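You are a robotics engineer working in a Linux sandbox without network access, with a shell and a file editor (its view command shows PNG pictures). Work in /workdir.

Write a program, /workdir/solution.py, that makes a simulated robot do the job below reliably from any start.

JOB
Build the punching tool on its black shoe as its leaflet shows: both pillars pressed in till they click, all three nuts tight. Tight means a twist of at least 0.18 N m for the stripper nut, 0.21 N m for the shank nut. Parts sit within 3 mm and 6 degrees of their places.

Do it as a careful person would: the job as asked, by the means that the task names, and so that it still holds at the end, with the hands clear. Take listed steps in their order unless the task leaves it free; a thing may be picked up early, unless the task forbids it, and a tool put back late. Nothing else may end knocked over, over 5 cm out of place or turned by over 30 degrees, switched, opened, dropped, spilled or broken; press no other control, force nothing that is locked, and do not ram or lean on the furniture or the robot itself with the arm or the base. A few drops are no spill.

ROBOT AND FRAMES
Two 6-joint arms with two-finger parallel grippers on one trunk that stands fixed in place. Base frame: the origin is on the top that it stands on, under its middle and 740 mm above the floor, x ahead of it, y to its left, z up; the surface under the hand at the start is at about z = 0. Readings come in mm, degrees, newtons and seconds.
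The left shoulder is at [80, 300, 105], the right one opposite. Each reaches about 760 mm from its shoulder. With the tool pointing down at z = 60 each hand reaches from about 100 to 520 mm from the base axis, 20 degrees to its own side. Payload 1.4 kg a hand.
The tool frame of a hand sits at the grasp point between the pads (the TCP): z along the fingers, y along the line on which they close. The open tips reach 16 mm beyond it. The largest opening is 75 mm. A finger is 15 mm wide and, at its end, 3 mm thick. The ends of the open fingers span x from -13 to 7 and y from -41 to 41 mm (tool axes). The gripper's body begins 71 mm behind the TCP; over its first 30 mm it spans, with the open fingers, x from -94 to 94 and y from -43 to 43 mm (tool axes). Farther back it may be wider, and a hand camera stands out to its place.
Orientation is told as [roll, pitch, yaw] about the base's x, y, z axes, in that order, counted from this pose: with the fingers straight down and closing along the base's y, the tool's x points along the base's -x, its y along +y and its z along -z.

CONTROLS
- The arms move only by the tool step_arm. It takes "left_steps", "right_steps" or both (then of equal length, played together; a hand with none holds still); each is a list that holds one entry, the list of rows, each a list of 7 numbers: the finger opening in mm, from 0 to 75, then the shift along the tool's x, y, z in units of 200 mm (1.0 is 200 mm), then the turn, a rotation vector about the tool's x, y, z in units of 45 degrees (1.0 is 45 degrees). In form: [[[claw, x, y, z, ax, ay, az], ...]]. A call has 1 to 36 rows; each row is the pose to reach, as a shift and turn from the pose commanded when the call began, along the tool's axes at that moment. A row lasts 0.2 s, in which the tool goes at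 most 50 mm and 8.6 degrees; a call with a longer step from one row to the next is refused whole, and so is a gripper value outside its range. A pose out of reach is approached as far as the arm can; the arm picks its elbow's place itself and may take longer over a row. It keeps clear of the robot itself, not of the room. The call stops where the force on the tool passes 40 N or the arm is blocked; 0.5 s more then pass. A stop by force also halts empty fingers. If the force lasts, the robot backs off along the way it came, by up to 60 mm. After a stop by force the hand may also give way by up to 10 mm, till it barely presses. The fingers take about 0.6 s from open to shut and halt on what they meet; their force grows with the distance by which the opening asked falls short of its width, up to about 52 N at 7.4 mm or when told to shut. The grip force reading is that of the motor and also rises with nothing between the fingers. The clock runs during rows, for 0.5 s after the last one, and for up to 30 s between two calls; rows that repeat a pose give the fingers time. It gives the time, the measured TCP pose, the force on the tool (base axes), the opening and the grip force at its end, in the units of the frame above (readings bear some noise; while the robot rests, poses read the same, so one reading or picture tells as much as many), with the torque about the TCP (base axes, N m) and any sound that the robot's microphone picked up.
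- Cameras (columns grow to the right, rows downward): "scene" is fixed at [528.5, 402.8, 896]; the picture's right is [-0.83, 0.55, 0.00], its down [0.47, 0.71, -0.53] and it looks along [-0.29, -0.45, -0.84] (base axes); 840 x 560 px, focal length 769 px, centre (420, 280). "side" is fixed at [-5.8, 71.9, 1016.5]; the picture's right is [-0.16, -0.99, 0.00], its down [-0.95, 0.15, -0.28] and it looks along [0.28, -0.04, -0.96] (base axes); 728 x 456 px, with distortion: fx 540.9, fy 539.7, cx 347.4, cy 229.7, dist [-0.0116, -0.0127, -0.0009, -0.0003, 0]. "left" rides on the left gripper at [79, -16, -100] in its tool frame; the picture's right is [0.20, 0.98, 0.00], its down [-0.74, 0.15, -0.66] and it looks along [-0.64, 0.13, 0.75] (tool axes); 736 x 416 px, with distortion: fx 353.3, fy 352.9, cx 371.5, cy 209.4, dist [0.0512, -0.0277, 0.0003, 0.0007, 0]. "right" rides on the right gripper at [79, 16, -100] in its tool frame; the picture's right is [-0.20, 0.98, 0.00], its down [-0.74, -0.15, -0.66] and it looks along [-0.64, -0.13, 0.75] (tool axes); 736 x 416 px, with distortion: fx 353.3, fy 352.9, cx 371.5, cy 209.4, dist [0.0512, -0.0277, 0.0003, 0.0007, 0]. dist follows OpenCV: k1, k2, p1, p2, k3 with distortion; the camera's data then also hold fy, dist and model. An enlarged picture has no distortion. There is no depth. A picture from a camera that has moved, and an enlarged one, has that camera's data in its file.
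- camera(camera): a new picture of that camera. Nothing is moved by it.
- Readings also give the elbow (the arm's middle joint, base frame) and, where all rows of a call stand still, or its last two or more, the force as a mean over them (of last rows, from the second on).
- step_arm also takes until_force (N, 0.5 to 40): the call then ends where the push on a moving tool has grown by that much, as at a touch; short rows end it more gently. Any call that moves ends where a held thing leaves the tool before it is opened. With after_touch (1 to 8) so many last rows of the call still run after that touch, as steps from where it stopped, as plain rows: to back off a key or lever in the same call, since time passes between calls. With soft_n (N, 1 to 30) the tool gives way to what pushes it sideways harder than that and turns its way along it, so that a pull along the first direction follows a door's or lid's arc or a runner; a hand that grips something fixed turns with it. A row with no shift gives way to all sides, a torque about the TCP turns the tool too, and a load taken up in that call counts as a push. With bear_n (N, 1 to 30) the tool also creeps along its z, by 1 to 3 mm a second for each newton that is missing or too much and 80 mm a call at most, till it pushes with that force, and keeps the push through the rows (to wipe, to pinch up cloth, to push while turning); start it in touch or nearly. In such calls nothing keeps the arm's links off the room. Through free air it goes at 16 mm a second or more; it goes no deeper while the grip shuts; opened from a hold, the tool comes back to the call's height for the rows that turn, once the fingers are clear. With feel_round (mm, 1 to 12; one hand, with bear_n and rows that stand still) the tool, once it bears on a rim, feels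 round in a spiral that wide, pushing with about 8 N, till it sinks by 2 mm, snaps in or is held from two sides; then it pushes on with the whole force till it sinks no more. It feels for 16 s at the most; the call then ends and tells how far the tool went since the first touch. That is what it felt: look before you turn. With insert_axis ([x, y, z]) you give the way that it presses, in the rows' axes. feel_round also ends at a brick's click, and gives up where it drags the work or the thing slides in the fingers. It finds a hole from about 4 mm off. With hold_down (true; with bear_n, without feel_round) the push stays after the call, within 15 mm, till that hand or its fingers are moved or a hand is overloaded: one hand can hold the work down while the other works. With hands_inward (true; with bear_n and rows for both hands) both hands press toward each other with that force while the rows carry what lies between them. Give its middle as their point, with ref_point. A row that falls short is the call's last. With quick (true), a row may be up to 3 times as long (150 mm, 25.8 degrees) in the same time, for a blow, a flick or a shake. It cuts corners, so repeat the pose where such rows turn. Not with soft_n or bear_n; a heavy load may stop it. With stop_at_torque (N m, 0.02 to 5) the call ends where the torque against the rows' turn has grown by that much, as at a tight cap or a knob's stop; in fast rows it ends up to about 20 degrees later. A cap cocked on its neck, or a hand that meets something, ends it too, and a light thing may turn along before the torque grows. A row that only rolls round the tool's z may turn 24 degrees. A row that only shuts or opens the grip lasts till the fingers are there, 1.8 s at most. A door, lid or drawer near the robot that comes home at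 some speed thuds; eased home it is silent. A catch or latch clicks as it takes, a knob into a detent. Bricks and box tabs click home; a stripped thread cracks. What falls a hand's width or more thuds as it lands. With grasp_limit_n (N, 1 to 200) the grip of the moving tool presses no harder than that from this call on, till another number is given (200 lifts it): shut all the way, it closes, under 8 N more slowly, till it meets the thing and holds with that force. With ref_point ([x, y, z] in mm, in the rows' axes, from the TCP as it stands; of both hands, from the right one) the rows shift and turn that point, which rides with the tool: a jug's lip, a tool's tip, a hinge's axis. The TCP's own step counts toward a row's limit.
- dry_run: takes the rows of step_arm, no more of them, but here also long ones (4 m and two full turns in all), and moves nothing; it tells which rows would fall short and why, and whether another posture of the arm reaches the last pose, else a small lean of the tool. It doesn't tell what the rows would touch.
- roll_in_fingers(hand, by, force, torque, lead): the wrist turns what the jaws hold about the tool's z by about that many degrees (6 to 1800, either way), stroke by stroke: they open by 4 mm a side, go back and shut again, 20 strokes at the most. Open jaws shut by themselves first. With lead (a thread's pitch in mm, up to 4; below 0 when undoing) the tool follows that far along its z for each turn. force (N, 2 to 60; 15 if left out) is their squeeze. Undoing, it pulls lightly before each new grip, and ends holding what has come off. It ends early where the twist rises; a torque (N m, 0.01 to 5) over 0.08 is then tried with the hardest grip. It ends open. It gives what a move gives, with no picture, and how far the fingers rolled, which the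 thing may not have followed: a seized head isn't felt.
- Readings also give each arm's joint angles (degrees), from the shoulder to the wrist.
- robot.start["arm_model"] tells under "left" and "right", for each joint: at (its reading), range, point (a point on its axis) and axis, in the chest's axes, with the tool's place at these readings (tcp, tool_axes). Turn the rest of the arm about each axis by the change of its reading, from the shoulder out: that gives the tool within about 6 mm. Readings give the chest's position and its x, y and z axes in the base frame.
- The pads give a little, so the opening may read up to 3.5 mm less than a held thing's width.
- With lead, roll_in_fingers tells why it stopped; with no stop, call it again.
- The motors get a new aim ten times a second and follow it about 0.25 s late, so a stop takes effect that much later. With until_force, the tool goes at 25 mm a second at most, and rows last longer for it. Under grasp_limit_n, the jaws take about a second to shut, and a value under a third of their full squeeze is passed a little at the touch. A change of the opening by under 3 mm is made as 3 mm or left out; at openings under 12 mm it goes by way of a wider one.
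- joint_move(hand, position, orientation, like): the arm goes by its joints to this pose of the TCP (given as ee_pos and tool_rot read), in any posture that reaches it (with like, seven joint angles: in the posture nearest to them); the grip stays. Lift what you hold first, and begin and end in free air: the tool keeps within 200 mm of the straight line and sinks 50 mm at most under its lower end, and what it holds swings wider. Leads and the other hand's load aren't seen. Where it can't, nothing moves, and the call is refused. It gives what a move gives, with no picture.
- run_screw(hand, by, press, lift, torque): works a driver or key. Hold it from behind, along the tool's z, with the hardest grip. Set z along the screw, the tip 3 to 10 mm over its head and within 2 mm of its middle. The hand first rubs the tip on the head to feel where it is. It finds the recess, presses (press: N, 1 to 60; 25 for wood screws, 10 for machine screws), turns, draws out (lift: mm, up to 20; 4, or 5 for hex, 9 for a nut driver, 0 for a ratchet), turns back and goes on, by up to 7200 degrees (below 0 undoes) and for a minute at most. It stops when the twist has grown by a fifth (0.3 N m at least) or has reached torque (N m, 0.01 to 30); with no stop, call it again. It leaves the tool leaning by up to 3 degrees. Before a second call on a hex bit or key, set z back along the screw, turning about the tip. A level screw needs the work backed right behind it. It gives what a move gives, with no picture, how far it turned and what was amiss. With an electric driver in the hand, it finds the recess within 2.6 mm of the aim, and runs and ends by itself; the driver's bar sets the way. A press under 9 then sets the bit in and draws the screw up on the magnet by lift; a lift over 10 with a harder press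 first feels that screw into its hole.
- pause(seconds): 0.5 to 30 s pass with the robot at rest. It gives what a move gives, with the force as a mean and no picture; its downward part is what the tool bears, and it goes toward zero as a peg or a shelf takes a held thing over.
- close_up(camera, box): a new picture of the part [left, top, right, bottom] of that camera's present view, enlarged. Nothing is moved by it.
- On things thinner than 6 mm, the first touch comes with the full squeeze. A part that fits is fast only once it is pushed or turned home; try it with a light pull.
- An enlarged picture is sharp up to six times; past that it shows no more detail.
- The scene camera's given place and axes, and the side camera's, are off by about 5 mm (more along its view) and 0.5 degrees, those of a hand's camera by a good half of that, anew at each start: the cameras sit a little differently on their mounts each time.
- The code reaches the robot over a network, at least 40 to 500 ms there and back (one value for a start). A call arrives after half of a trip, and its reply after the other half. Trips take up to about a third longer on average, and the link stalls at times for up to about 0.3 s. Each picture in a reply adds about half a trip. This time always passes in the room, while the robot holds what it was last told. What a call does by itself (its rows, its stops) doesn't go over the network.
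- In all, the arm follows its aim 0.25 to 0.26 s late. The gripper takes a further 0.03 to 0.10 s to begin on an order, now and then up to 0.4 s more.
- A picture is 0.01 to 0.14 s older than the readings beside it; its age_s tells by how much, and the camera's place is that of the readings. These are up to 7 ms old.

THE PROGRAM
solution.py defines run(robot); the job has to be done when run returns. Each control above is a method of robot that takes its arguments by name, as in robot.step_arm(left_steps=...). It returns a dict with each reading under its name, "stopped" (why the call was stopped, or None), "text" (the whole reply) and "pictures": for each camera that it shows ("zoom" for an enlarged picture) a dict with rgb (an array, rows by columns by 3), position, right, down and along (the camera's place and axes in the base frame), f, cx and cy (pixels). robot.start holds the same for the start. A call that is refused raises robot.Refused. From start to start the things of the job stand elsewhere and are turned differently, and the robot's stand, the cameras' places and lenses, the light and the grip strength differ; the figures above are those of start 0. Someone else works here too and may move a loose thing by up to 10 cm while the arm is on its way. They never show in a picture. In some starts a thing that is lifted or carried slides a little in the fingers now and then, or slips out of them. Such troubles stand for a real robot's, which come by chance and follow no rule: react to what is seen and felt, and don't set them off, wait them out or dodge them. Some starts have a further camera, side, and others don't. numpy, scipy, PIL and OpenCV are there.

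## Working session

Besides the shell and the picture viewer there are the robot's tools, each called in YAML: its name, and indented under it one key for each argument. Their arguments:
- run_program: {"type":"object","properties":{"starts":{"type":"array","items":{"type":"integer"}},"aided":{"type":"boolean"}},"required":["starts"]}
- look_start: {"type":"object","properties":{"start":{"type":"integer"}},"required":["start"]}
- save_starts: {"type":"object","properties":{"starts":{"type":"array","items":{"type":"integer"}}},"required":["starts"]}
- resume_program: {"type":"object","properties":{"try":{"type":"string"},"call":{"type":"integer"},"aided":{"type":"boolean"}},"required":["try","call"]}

Start 0 reads:
time_s: 0.0
left_ee_pos: [397.2, 296.7, 110.0]
left_tool_rot: [-0.2, 1.4, 0.0]
left_force: [-0.8, -0.3, 0.5]
left_ft_torque: [0.01, -0.01, -0.03]
left_width: 74.9
left_grip_force: 0.0
left_joint angles: [0.4, 25.8, 0.0, 76.5, 79.1, 89.8, 0.4]
left_elbow: [194.8, 298.9, 343.0]
right_ee_pos: [396.9, -297.1, 118.4]
right_tool_rot: [0.0, 2.1, -0.1]
right_force: [-0.2, 0.3, -0.2]
right_ft_torque: [-0.02, -0.01, -0.04]
right_width: 74.9
right_grip_force: 0.0
right_joint angles: [0.4, 26.5, 0.0, 73.7, 81.9, 89.9, 0.5]
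right_elbow: [198.0, -298.9, 341.1]
chest position: [0.0, 0.1, 105.0]
chest axes: [[1.0, 0.0, 0.0], [0.0, 1.0, 0.0], [0.0, 0.0, 1.0]]
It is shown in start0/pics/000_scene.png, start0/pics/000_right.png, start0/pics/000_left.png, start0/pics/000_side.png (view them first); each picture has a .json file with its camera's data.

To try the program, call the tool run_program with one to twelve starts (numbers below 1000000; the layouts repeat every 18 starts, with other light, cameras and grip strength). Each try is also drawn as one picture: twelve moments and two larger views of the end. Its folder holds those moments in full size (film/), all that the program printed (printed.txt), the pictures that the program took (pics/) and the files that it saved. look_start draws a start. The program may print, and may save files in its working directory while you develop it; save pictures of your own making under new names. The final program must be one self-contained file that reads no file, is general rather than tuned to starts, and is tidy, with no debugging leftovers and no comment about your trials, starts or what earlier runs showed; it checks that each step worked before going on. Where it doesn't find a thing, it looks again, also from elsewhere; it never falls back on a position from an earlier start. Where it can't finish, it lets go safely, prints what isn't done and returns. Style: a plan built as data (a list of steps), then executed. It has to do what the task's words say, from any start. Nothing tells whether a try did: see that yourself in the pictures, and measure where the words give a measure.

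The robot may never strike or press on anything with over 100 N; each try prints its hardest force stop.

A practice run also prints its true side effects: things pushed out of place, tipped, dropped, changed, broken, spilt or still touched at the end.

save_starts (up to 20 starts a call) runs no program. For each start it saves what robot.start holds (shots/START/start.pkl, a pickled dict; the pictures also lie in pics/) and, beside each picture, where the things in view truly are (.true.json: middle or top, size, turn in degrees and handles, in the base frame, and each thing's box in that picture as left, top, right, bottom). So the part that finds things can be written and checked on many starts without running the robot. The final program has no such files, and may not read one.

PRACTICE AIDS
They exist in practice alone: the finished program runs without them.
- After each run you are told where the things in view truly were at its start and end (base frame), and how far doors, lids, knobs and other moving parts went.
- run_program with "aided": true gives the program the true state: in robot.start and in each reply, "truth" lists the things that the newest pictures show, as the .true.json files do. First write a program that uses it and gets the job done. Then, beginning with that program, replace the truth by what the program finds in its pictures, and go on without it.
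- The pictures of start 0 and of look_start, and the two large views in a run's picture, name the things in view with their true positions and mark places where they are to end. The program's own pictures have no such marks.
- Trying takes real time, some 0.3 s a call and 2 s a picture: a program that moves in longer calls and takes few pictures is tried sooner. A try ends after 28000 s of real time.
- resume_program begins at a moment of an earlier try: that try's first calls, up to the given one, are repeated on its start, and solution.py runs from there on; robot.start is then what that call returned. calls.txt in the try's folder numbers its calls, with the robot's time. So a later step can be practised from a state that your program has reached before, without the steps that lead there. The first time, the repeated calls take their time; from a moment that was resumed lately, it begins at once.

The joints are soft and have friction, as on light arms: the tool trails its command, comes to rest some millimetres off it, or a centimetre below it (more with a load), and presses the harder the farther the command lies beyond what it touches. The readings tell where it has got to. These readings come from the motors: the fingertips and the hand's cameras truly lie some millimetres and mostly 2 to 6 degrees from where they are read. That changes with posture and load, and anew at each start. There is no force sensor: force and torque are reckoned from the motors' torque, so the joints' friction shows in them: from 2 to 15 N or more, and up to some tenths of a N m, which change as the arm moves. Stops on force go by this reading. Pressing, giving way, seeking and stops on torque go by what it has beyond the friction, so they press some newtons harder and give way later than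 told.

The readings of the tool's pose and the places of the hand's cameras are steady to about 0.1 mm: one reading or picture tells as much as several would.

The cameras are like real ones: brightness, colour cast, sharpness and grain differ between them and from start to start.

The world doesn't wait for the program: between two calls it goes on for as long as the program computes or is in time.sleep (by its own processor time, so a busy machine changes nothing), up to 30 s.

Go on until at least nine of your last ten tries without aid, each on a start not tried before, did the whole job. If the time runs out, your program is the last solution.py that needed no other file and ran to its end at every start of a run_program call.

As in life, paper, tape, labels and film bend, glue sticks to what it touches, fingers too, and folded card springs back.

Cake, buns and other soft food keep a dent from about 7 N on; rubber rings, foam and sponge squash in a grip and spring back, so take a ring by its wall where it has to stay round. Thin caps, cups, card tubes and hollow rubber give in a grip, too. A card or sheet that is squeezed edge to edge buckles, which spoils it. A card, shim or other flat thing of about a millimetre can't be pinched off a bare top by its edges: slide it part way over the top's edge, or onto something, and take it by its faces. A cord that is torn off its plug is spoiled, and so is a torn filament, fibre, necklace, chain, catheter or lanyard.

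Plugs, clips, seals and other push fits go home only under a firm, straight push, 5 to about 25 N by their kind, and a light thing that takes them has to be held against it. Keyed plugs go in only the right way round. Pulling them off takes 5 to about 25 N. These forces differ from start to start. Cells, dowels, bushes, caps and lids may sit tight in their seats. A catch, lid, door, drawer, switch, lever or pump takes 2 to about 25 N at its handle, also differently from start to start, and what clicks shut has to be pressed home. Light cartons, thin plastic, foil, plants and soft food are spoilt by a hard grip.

```bash
cd /workdir; ls -laR . | head -50; cat start0/pics/*.json; nproc; free -g
```

```text
.:
total 16
drwxr-xr-x  4 agent agent 4096 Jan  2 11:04 .
drwxr-xr-x 22 root  root  4096 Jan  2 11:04 ..
drwxr-xr-x  2 agent agent 4096 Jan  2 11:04 pics
drwxr-xr-x  3 agent agent 4096 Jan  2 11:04 start0

./pics:
total 8
drwxr-xr-x 2 agent agent 4096 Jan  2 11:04 .
drwxr-xr-x 4 agent agent 4096 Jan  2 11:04 ..

./start0:
total 12
drwxr-xr-x 3 agent agent 4096 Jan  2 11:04 .
drwxr-xr-x 4 agent agent 4096 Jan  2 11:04 ..
drwxr-xr-x 2 agent agent 4096 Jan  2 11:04 pics

./start0/pics:
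total 2032
drwxr-xr-x 2 agent agent   4096 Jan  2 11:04 .
drwxr-xr-x 3 agent agent   4096 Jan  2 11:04 ..
-rw-r--r-- 1 agent agent    272 Jan  1  1970 000_left.json
-rw-r--r-- 1 agent agent 432965 Jan  1  1970 000_left.png
-rw-r--r-- 1 agent agent    276 Jan  1  1970 000_right.json
-rw-r--r-- 1 agent agent 412856 Jan  1  1970 000_right.png
-rw-r--r-- 1 agent agent    194 Jan  1  1970 000_scene.json
-rw-r--r-- 1 agent agent 702711 Jan  1  1970 000_scene.png
-rw-r--r-- 1 agent agent    276 Jan  1  1970 000_side.json
-rw-r--r-- 1 agent agent 502195 Jan  1  1970 000_side.png
{"position": [320.6, 280.1, 211.2], "right": [-0.2027, 0.9793, 0.002], "down": [0.7547, 0.1549, 0.6375], "along": [0.6239, 0.1307, -0.7705], "f": 353.3, "cx": 371.5, "cy": 209.4, "fy": 352.9, "dist": [0.0512, -0.0277, 0.0003, 0.0007, 0], "model": "radial", "age_s": 0.022}{"position": [322.8, -280.9, 220.8], "right": [0.2045, 0.9789, -0.0066], "down": [0.7622, -0.1549, 0.6285], "along": [0.6142, -0.1336, -0.7778], "f": 353.3, "cx": 371.5, "cy": 209.4, "fy": 352.9, "dist": [0.0512, -0.0277, 0.0003, 0.0007, 0], "model": "radial", "age_s": 0.033}{"position": [528.5, 402.8, 896.0], "right": [-0.8348, 0.5505, 0.0], "down": [0.4652, 0.7054, -0.5348], "along": [-0.2944, -0.4464, -0.845], "f": 769.3, "cx": 420.0, "cy": 280.0, "age_s": 0.096}{"position": [-5.8, 71.9, 1016.5], "right": [-0.1569, -0.9876, 0.0], "down": [-0.9478, 0.1506, -0.2809], "along": [0.2774, -0.0441, -0.9597], "f": 540.9, "cx": 347.4, "cy": 229.7, "fy": 539.7, "dist": [-0.0116, -0.0127, -0.0009, -0.0003, 0], "model": "radial", "age_s": 0.097}2
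               total        used        free      shared  buff/cache   available
Mem:               3           0           3           0           0           3
Swap:              0           0           0
```

View /workdir/start0/pics/000_scene.png

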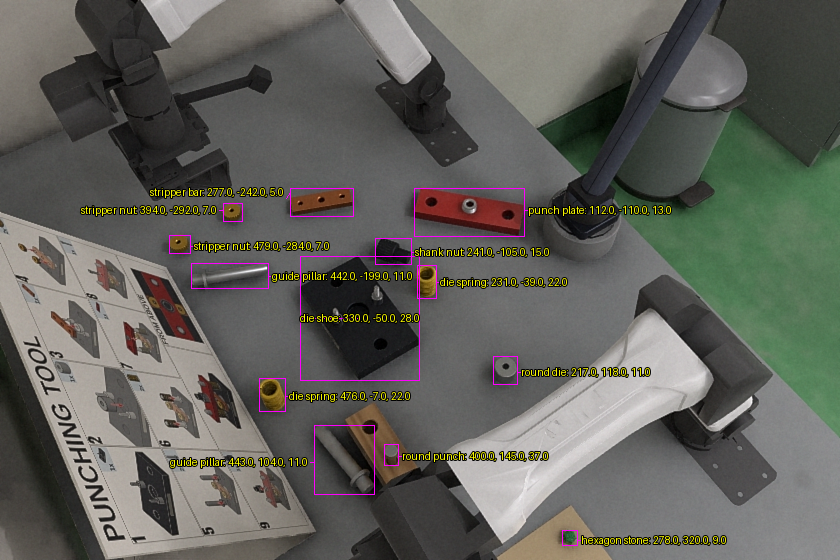

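View /workdir/start0/pics/000_right.png

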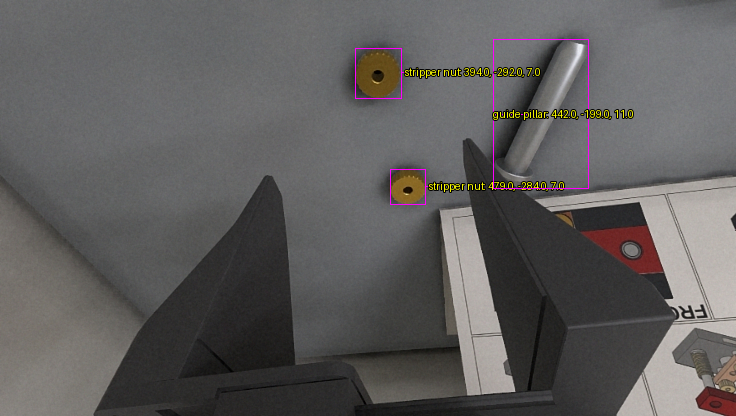

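View /workdir/start0/pics/000_left.png

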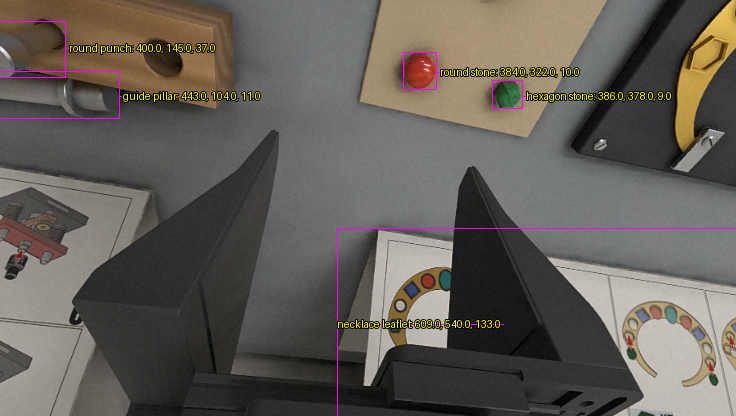

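View /workdir/start0/pics/000_side.png

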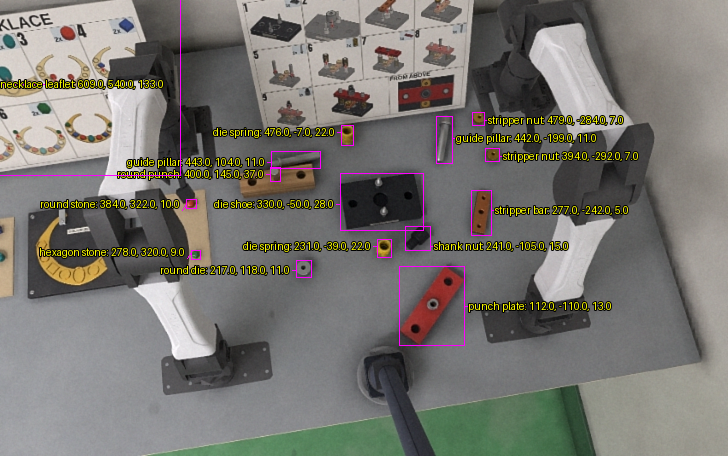

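save_starts:
  starts: [0,1,2,3,4,5,6,7,8,9,10,11,12,13,14,15,16,17]

```text
shots/0: start.pkl, pics/000_scene.true.json, pics/000_right.true.json, pics/000_left.true.json, pics/000_side.true.json
shots/1: start.pkl, pics/000_scene.true.json, pics/000_right.true.json, pics/000_left.true.json, pics/000_side.true.json
shots/2: start.pkl, pics/000_scene.true.json, pics/000_right.true.json, pics/000_left.true.json, pics/000_side.true.json
shots/3: start.pkl, pics/000_scene.true.json, pics/000_right.true.json, pics/000_left.true.json, pics/000_side.true.json
shots/4: start.pkl, pics/000_scene.true.json, pics/000_right.true.json, pics/000_left.true.json, pics/000_side.true.json
shots/5: start.pkl, pics/000_scene.true.json, pics/000_right.true.json, pics/000_left.true.json, pics/000_side.true.json
shots/6: start.pkl, pics/000_scene.true.json, pics/000_right.true.json, pics/000_left.true.json, pics/000_side.true.json
shots/7: start.pkl, pics/000_scene.true.json, pics/000_right.true.json, pics/000_left.true.json, pics/000_side.true.json
shots/8: start.pkl, pics/000_scene.true.json, pics/000_right.true.json, pics/000_left.true.json, pics/000_side.true.json
shots/9: start.pkl, pics/000_scene.true.json, pics/000_right.true.json, pics/000_left.true.json, pics/000_side.true.json
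shots/10: start.pkl, pics/000_scene.true.json, pics/000_right.true.json, pics/000_left.true.json, pics/000_side.true.json
shots/11: start.pkl, pics/000_scene.true.json, pics/000_right.true.json, pics/000_left.true.json, pics/000_side.true.json
shots/12: start.pkl, pics/000_scene.true.json, pics/000_right.true.json, pics/000_left.true.json, pics/000_side.true.json
shots/13: start.pkl, pics/000_scene.true.json, pics/000_right.true.json, pics/000_left.true.json, pics/000_side.true.json
shots/14: start.pkl, pics/000_scene.true.json, pics/000_right.true.json, pics/000_left.true.json, pics/000_side.true.json
shots/15: start.pkl, pics/000_scene.true.json, pics/000_right.true.json, pics/000_left.true.json, pics/000_side.true.json
shots/16: start.pkl, pics/000_scene.true.json, pics/000_right.true.json, pics/000_left.true.json, pics/000_side.true.json
shots/17: start.pkl, pics/000_scene.true.json, pics/000_right.true.json, pics/000_left.true.json, pics/000_side.true.json
```

```bash
cd /workdir; cat > solution.py <<'EOF'
import pickle
def run(robot):
    print({k:(v if k!='pictures' else list(v)) for k,v in robot.start.items()})
    print([a for a in dir(robot)])
    for box in ([0,200,330,560],[0,210,140,330],[100,250,240,370],[20,320,160,440],[120,340,260,460],[60,420,200,560],[170,420,320,560],[290,240,450,390]):
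        r=robot.close_up(camera='scene',box=box)
    print(r)
    for box in ([230,0,480,130],[240,0,360,70],[350,0,470,70],[240,55,360,130],[350,50,470,125]):
        r=robot.close_up(camera='side',box=box)
EOF
```

```text
(no output)
```

run_program:
  starts: [0]
  aided: true

```text
start 0: the program ran to its end; ended at 5 s after 13 calls; force stops 0; side effects: none; picture: runs/002_start0/film.png
truly, at the start (base frame, mm): die shoe middle [330.0, -50.0, 28.0], turned -90.0 degrees; die spring middle [231.0, -39.0, 22.0], turned -11.0 degrees; die spring middle [476.0, -7.0, 22.0], turned -32.0 degrees; round die middle [217.0, 118.0, 11.0], turned -98.0 degrees; stripper bar middle [277.0, -242.0, 5.0], turned -111.0 degrees; punch plate middle [112.0, -110.0, 13.0], turned 135.0 degrees; round punch middle [400.0, 145.0, 37.0], turned -90.0 degrees; guide pillar middle [443.0, 104.0, 11.0], turned -83.0 degrees; stripper nut middle [479.0, -284.0, 7.0], turned -78.0 degrees; guide pillar middle [442.0, -199.0, 11.0], turned 160.0 degrees; stripper nut middle [394.0, -292.0, 7.0], turned 89.0 degrees; shank nut middle [241.0, -105.0, 15.0], turned -55.0 degrees; round stone middle [384.0, 322.0, 10.0], turned -90.0 degrees; hexagon stone middle [386.0, 378.0, 9.0], turned -76.0 degrees; hexagon stone middle [278.0, 320.0, 9.0], turned -50.0 degrees; necklace leaflet middle [609.0, 540.0, 133.0], turned -90.0 degrees
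truly, at the end (base frame, mm): die shoe middle [330.0, -50.0, 28.0], turned -90.0 degrees; die spring middle [231.0, -39.0, 22.0], turned -11.0 degrees; die spring middle [476.0, -7.0, 22.0], turned -32.0 degrees; round die middle [217.0, 118.0, 11.0], turned -98.0 degrees; stripper bar middle [277.0, -242.0, 5.0], turned -111.0 degrees; punch plate middle [112.0, -110.0, 13.0], turned 135.0 degrees; round punch middle [400.0, 145.0, 37.0], turned -90.0 degrees; guide pillar middle [443.0, 104.0, 11.0], turned -83.0 degrees; stripper nut middle [479.0, -284.0, 7.0], turned -78.0 degrees; guide pillar middle [442.0, -199.0, 11.0], turned 160.0 degrees; stripper nut middle [394.0, -292.0, 7.0], turned 89.0 degrees; shank nut middle [241.0, -105.0, 15.0], turned -55.0 degrees; round stone middle [384.0, 322.0, 10.0], turned -90.0 degrees; hexagon stone middle [386.0, 378.0, 9.0], turned -76.0 degrees; hexagon stone middle [278.0, 320.0, 9.0], turned -50.0 degrees; necklace leaflet middle [609.0, 540.0, 133.0], turned -90.0 degrees
], 'size': [26.0, 26.0, 99.0], 'yaw': -83.0, 'tilt': 94, 'foot_top_z': [-5.0, 27.0]}, {'name': 'stripper nut', 'centre': [479.0, -284.0, 7.0], 'size': [25.0, 25.0, 14.0], 'yaw': -78.0, 'tilt': 0, 'foot_top_z': [0.0, 14.0]}, {'name': 'guide pillar', 'centre': [442.0, -199.0, 11.0], 'size': [26.0, 26.0, 99.0], 'yaw': 160.0, 'tilt': 94, 'foot_top_z': [-5.0, 27.0]}, {'name': 'stripper nut', 'centre': [394.0, -292.0, 7.0], 'size': [25.0, 25.0, 14.0], 'yaw': 89.0, 'tilt': 0, 'foot_top_z': [0.0, 14.0]}, {'name': 'shank nut', 'centre': [241.0, -105.0, 15.0], 'size': [29.0, 29.0, 44.0], 'yaw': -55.0, 'tilt': 90, 'foot_top_z': [0.0, 29.0]}, {'name': 'round stone', 'centre': [384.0, 322.0, 10.0], 'size': [18.0, 18.0, 13.0], 'yaw': -90.0, 'tilt': 0, 'foot_top_z':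 [3.0, 16.0]}, {'name': 'hexagon stone', 'centre': [386.0, 378.0, 9.0], 'size': [16.0, 14.0, 12.0], 'yaw': -76.0, 'tilt': 0, 'foot_top_z': [3.0, 15.0]}, {'name': 'hexagon stone', 'centre': [278.0, 320.0, 9.0], 'size': [16.0, 14.0, 12.0], 'yaw': -50.0, 'tilt': 0, 'foot_top_z': [3.0, 15.0]}, {'name': 'necklace leaflet', 'centre': [609.0, 540.0, 133.0], 'size': [420.0, 193.0, 265.0], 'yaw': -90.0, 'tilt': 0, 'foot_top_z': [0.0, 265.0]}], 'pictures': {'zoom': {'position': array([528.5, 402.8, 896. ]), 'right': array([-0.8348,  0.5505,  0.    ]), 'down': array([ 0.4652,  0.7054, -0.5348]), 'along': array([-0.2944, -0.4464, -0.845 ]), 'f': 2872.0, 'cx': 606.7, 'cy': 149.3, 'age_s': 0.073, 'rgb': array([[[ 99,  99, 100],
        [105, 105, 105],
        [104, 104, 104],
        ...,
        [105, 106, 104],
        [106, 105, 103],
        [100,  98,  96]],

       [[100, 100,  99],
        [100, 100, 101],
        [100, 101, 102],
        ...,
        [103, 101, 101],
        [105, 104, 103],
        [101, 101, 101]],

       [[100, 100, 100],
        [101, 100, 102],
        [102, 102, 103],
        ...,
        [104, 103, 104],
        [104, 102, 103],
        [101, 102, 102]],

       ...,

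       [[ 78,  79,  78],
        [ 76,  75,  75],
        [ 74,  74,  72],
        ...,
        [ 90,  93,  91],
        [ 89,  89,  87],
        [ 89,  88,  87]],

       [[ 83,  82,  79],
        [ 78,  77,  76],
        [ 75,  76,  73],
        ...,
        [ 94,  94,  92],
        [ 90,  88,  87],
        [ 87,  88,  87]],

       [[ 78,  76,  76],
        [ 78,  77,  76],
        [ 72,  76,  74],
        ...,
        [ 94,  94,  93],
        [ 91,  91,  88],
        [ 93,  93,  91]]], shape=(560, 840, 3), dtype=uint8)}}}
```

```bash
cd /workdir; ls -R runs; head -c 7000 runs/002_start0/printed.txt; cat runs/002_start0/calls.txt; cat shots/0/pics/000_scene.true.json
```

```text
runs:
002_start0

runs/002_start0:
calls.txt
film
film.png
pics
printed.txt
solution.py

runs/002_start0/film:
00_0s.png
01_0s.png
02_0s.png
03_0s.png
04_0s.png
05_0s.png
06_5s.png
07_5s.png
08_5s.png
09_5s.png
10_5s.png
11_5s.png

runs/002_start0/pics:
000_left.json
000_left.png
000_right.json
000_right.png
000_scene.json
000_scene.png
000_side.json
000_side.png
001_zoom.json
001_zoom.png
002_zoom.json
002_zoom.png
003_zoom.json
003_zoom.png
004_zoom.json
004_zoom.png
005_zoom.json
005_zoom.png
006_zoom.json
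006_zoom.png
007_zoom.json
007_zoom.png
008_zoom.json
008_zoom.png
009_zoom.json
009_zoom.png
010_zoom.json
010_zoom.png
011_zoom.json
011_zoom.png
012_zoom.json
012_zoom.png
013_zoom.json
013_zoom.png
{'stopped': None, 'text': 'time_s: 0.0\nleft_ee_pos: [397.2, 296.7, 110.0]\nleft_tool_rot: [-0.2, 1.4, 0.0]\nleft_force: [-0.8, -0.3, 0.5]\nleft_ft_torque: [0.01, -0.01, -0.03]\nleft_width: 74.9\nleft_grip_force: 0.0\nleft_joint angles: [0.4, 25.8, 0.0, 76.5, 79.1, 89.8, 0.4]\nleft_elbow: [194.8, 298.9, 343.0]\nright_ee_pos: [396.9, -297.1, 118.4]\nright_tool_rot: [0.0, 2.1, -0.1]\nright_force: [-0.2, 0.3, -0.2]\nright_ft_torque: [-0.02, -0.01, -0.04]\nright_width: 74.9\nright_grip_force: 0.0\nright_joint angles: [0.4, 26.5, 0.0, 73.7, 81.9, 89.9, 0.5]\nright_elbow: [198.0, -298.9, 341.1]\nchest position: [0.0, 0.1, 105.0]\nchest axes: [[1.0, 0.0, 0.0], [0.0, 1.0, 0.0], [0.0, 0.0, 1.0]]', 'time_s': 0.0, 'left_ee_pos': [397.2, 296.7, 110.0], 'left_tool_rot': [-0.2, 1.4, 0.0], 'left_force': [-0.8, -0.3, 0.5], 'left_ft_torque': [0.01, -0.01, -0.03], 'left_width': 74.9, 'left_grip_force': 0.0, 'left_joint angles': [0.4, 25.8, 0.0, 76.5, 79.1, 89.8, 0.4], 'left_elbow': [194.8, 298.9, 343.0], 'right_ee_pos': [396.9, -297.1, 118.4], 'right_tool_rot': [0.0, 2.1, -0.1], 'right_force': [-0.2, 0.3, -0.2], 'right_ft_torque': [-0.02, -0.01, -0.04], 'right_width': 74.9, 'right_grip_force': 0.0, 'right_joint angles': [0.4, 26.5, 0.0, 73.7, 81.9, 89.9, 0.5], 'right_elbow': [198.0, -298.9, 341.1], 'chest position': [0.0, 0.1, 105.0], 'chest axes': [[1.0, 0.0, 0.0], [0.0, 1.0, 0.0], [0.0, 0.0, 1.0]], 'truth': [{'name': 'die shoe', 'centre': [330.0, -50.0, 28.0], 'size': [150.0, 90.0, 55.0], 'yaw': -90.0, 'tilt': 0, 'foot_top_z': [0.0, 55.0]}, {'name': 'die spring', 'centre': [231.0, -39.0,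 22.0], 'size': [25.0, 25.0, 44.0], 'yaw': -11.0, 'tilt': 0, 'foot_top_z': [0.0, 44.0]}, {'name': 'die spring', 'centre': [476.0, -7.0, 22.0], 'size': [25.0, 25.0, 44.0], 'yaw': -32.0, 'tilt': 0, 'foot_top_z': [0.0, 44.0]}, {'name': 'round die', 'centre': [217.0, 118.0, 11.0], 'size': [27.0, 27.0, 22.0], 'yaw': -98.0, 'tilt': 0, 'foot_top_z': [0.0, 22.0]}, {'name': 'stripper bar', 'centre': [277.0, -242.0, 5.0], 'size': [26.0, 86.0, 10.0], 'yaw': -111.0, 'tilt': 0, 'foot_top_z': [0.0, 10.0]}, {'name': 'punch plate', 'centre': [112.0, -110.0, 13.0], 'size': [150.0, 44.0, 26.0], 'yaw': 135.0, 'tilt': 0, 'foot_top_z': [0.0, 26.0]}, {'name': 'round punch', 'centre': [400.0, 145.0, 37.0], 'size': [15.0, 15.0, 65.0], 'yaw': -90.0, 'tilt': 0, 'foot_top_z': [4.0, 69.0]}, {'name': 'guide pillar', 'centre': [443.0, 104.0, 11.0], 'size': [26.0, 26.0, 99.0], 'yaw': -83.0, 'tilt': 94, 'foot_top_z': [-5.0, 27.0]}, {'name': 'stripper nut', 'centre': [479.0, -284.0, 7.0], 'size': [25.0, 25.0, 14.0], 'yaw': -78.0, 'tilt': 0, 'foot_top_z': [0.0, 14.0]}, {'name': 'guide pillar', 'centre': [442.0, -199.0, 11.0], 'size': [26.0, 26.0, 99.0], 'yaw': 160.0, 'tilt': 94, 'foot_top_z': [-5.0, 27.0]}, {'name': 'stripper nut', 'centre': [394.0, -292.0, 7.0], 'size': [25.0, 25.0, 14.0], 'yaw': 89.0, 'tilt': 0, 'foot_top_z': [0.0, 14.0]}, {'name': 'shank nut', 'centre': [241.0, -105.0, 15.0], 'size': [29.0, 29.0, 44.0], 'yaw': -55.0, 'tilt': 90, 'foot_top_z': [0.0, 29.0]}, {'name': 'round stone', 'centre': [384.0, 322.0, 10.0], 'size': [18.0, 18.0, 13.0], 'yaw': -90.0, 'tilt': 0, 'foot_top_z': [3.0, 16.0]}, {'name': 'hexagon stone', 'centre': [386.0, 378.0, 9.0], 'size': [16.0, 14.0, 12.0], 'yaw': -76.0, 'tilt': 0, 'foot_top_z': [3.0, 15.0]}, {'name': 'hexagon stone', 'centre': [278.0, 320.0, 9.0], 'size':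 [16.0, 14.0, 12.0], 'yaw': -50.0, 'tilt': 0, 'foot_top_z': [3.0, 15.0]}, {'name': 'necklace leaflet', 'centre': [609.0, 540.0, 133.0], 'size': [420.0, 193.0, 265.0], 'yaw': -90.0, 'tilt': 0, 'foot_top_z': [0.0, 265.0]}], 'pictures': ['scene', 'right', 'left', 'side'], 'arm_model': {'left': {'at': [0.41, 25.81, 0.0, 76.47, 79.12, 89.8, 0.42], 'range': [[-148.0, 173.0], [-88.0, 118.0], [0.0, 0.0], [2.0, 175.0], [-88.0, 88.0], [2.0, 178.0], [-118.0, 118.0]], 'point': [[60.0, 300.0, -40.9], [80.0, 299.8, 0.0], [80.0, 299.8, 0.0], [194.9, 299.0, 237.7], [447.1, 297.2, 244.2], [484.8, 297.0, 169.3], [444.4, 297.1, 135.0]], 'axis': [[0.0, 0.0, -1.0], [0.0071, 1.0, 0.0], [0.0, 0.0, 0.0], [0.0071, 1.0, 0.0], [0.0071, 1.0, 0.0], [0.9997, -0.0071, -0.0244], [0.0244, 0.0033, 0.9997]], 'slides': [False, False, False, False, False, False, False], 'tcp': [397.2, 296.7, 5.1], 'tool_axes': [[-0.9997, -0.0002, 0.0244], [-0.0002, 1.0, -0.0033], [-0.0244, -0.0033, -0.9997]]}, 'right': {'at': [0.4, 26.54, 0.0, 73.65, 81.92, 89.94, 0.49], 'range': [[-148.0, 173.0], [-88.0, 118.0], [0.0, 0.0], [2.0, 175.0], [-88.0, 88.0], [2.0, 178.0], [-118.0, 118.0]], 'point': [[60.0, -300.0, -40.9], [80.0, -299.8, 0.0], [80.0, -299.8, 0.0], [198.0, -299.0, 236.2], [449.7, -297.3, 251.9], [486.4, -297.0, 176.5], [445.7, -297.3, 142.7]], 'axis': [[0.0, 0.0, 1.0], [-0.0069, 1.0, 0.0], [0.0, 0.0, 0.0], [-0.0069, 1.0, 0.0], [-0.0069, 1.0, 0.0], [-0.9993, -0.0069, 0.0369], [-0.0369, 0.0007, -0.9993]], 'slides': [False, False, False, False, False, False, False], 'tcp': [396.9, -297.1, 13.4], 'tool_axes': [[-0.9993, 0.0015, 0.0369], [0.0016, 1.0, 0.0006], [-0.0369, 0.0007, -0.9993]]}}}
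['Refused', '__class__', '__copy__', '__deepcopy__', '__delattr__', '__dict__', '__dir__', '__doc__', '__eq__', '__firstlineno__', '__format__', '__ge__', '__getattr__', '__getattribute__', '__getstate__', '__gt__', '__hash__', '__init__', '__init_subclass__', '__le__', '__lt__', '__module__', '__ne__', '__new__', '__reduce__', '__reduce_ex__', '__repr__', '__setattr__', '__sizeof__', '__static_attributes__', '__str__', '__subclasshook__', '__weakref__', '_answer', '_n', 'start']
{'stopped': None, 'text': '3.73 times; it has an f, cx and cy of its own', '3.73 times; it has an f, cx and cy of its own': '', 'truth': [{'name': 'die shoe', 'centre': [330.0, -50.0, 28.0], 'size': [150.0, 90.0, 55.0], 'yaw': -90.0, 'tilt': 0, 'foot_top_z': [0.0, 55.0]}, {'name': 'die spring', 'centre': [231.0, -39.0, 22.0], 'size': [25.0, 25.0, 44.0], 'yaw': -11.0, 'tilt': 0, 'foot_top_z': [0.0, 44.0]}, {'name': 'die spring', 'centre': [476.0, -7.0, 22.0], 'size': [25.0, 25.0, 44.0], 'yaw': -32.0, 'tilt': 0, 'foot_top_z': [0.0, 44.0]}, {'name': 'round die', 'centre': [217.0, 118.0, 11.0], 'size': [27.0, 27.0, 22.0], 'yaw': -98.0, 'tilt': 0, 'foot_top_z': [0.0, 22.0]}, {'name': 'stripper bar', 'centre': [277.0, -242.0, 5.0], 'size': [26.0, 86.0, 10.0], 'yaw': -111.0, 'tilt': 0, 'foot_top_z': [0.0, 10.0]}, {'name': 'punch plate', 'centre': [112.0, -110.0, 13.0], 'size': [150.0, 44.0, 26.0], 'yaw': 135.0, 'tilt': 0, 'foot_top_z': [0.0, 26.0]}, {'name': 'round punch', 'centre': [400.0, 145.0, 37.0], 'size': [15.0, 15.0, 65.0], 'yaw': -90.0, 'tilt': 0, 'foot_top_z': [4.0, 69.0]}, {'name': 'guide pillar', 'centre': [443.0, 104.0, 11.0], 'size': [26.0, 26.0, 99.0], 'yaw': -83.0, 'tilt': 94, 'foot_top_z': [-5.0, 27.0]}, {'name': 'stripper nut', 'centre': [479.0, -284.0, 7.0], 'size': [25.0, 25.0, 14.0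], 'yaw': -78.0, 'tilt': 0, 'foot_top_z': [0.0, 14.0]}, {'name': 'guide pillar', 'centre': [442.0, -199.0, 11.0], 'size': [21 0.2 s close_up
2 0.5 s close_up
3 0.9 s close_up
4 1.2 s close_up
5 1.6 s close_up
6 1.9 s close_up
7 2.3 s close_up
8 2.6 s close_up
9 3.0 s close_up
10 3.4 s close_up
11 3.7 s close_up
12 4.0 s close_up
13 4.4 s close_up
{"time_s": 0.0, "things": [{"name": "die shoe", "centre": [330.0, -50.0, 28.0], "size": [150.0, 90.0, 55.0], "yaw": -90.0, "tilt": 0, "foot_top_z": [0.0, 55.0], "box": [300, 256, 419, 380]}, {"name": "die spring", "centre": [231.0, -39.0, 22.0], "size": [25.0, 25.0, 44.0], "yaw": -11.0, "tilt": 0, "foot_top_z": [0.0, 44.0], "box": [417, 265, 436, 298]}, {"name": "die spring", "centre": [476.0, -7.0, 22.0], "size": [25.0, 25.0, 44.0], "yaw": -32.0, "tilt": 0, "foot_top_z": [0.0, 44.0], "box": [259, 378, 285, 411]}, {"name": "round die", "centre": [217.0, 118.0, 11.0], "size": [27.0, 27.0, 22.0], "yaw": -98.0, "tilt": 0, "foot_top_z": [0.0, 22.0], "box": [493, 356, 517, 384]}, {"name": "stripper bar", "centre": [277.0, -242.0, 5.0], "size": [26.0, 86.0, 10.0], "yaw": -111.0, "tilt": 0, "foot_top_z": [0.0, 10.0], "box": [290, 188, 353, 216]}, {"name": "punch plate", "centre": [112.0, -110.0, 13.0], "size": [150.0, 44.0, 26.0], "yaw": 135.0, "tilt": 0, "foot_top_z": [0.0, 26.0], "box": [414, 188, 524, 236]}, {"name": "round punch", "centre": [400.0, 145.0, 37.0], "size": [15.0, 15.0, 65.0], "yaw": -90.0, "tilt": 0, "foot_top_z": [4.0, 69.0], "box": [384, 444, 398, 465]}, {"name": "guide pillar", "centre": [443.0, 104.0, 11.0], "size": [26.0, 26.0, 99.0], "yaw": -83.0, "tilt": 94, "foot_top_z": [-5.0, 27.0], "box": [314, 425, 374, 494]}, {"name": "stripper nut", "centre": [479.0, -284.0, 7.0], "size": [25.0, 25.0, 14.0], "yaw": -78.0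, "tilt": 0, "foot_top_z": [0.0, 14.0], "box": [169, 235, 190, 253]}, {"name": "guide pillar", "centre": [442.0, -199.0, 11.0], "size": [26.0, 26.0, 99.0], "yaw": 160.0, "tilt": 94, "foot_top_z": [-5.0, 27.0], "box": [191, 263, 268, 288]}, {"name": "stripper nut", "centre": [394.0, -292.0, 7.0], "size": [25.0, 25.0, 14.0], "yaw": 89.0, "tilt": 0, "foot_top_z": [0.0, 14.0], "box": [223, 203, 242, 221]}, {"name": "shank nut", "centre": [241.0, -105.0, 15.0], "size": [29.0, 29.0, 44.0], "yaw": -55.0, "tilt": 90, "foot_top_z": [0.0, 29.0], "box": [375, 238, 411, 264]}, {"name": "round stone", "centre": [384.0, 322.0, 10.0], "size": [18.0, 18.0, 13.0], "yaw": -90.0, "tilt": 0, "foot_top_z": [3.0, 16.0]}, {"name": "hexagon stone", "centre": [386.0, 378.0, 9.0], "size": [16.0, 14.0, 12.0], "yaw": -76.0, "tilt": 0, "foot_top_z": [3.0, 15.0]}, {"name": "hexagon stone", "centre": [278.0, 320.0, 9.0], "size": [16.0, 14.0, 12.0], "yaw": -50.0, "tilt": 0, "foot_top_z": [3.0, 15.0], "box": [562, 530, 577, 545]}, {"name": "necklace leaflet", "centre": [609.0, 540.0, 133.0], "size": [420.0, 193.0, 265.0], "yaw": -90.0, "tilt": 0, "foot_top_z": [0.0, 265.0]}]}
```

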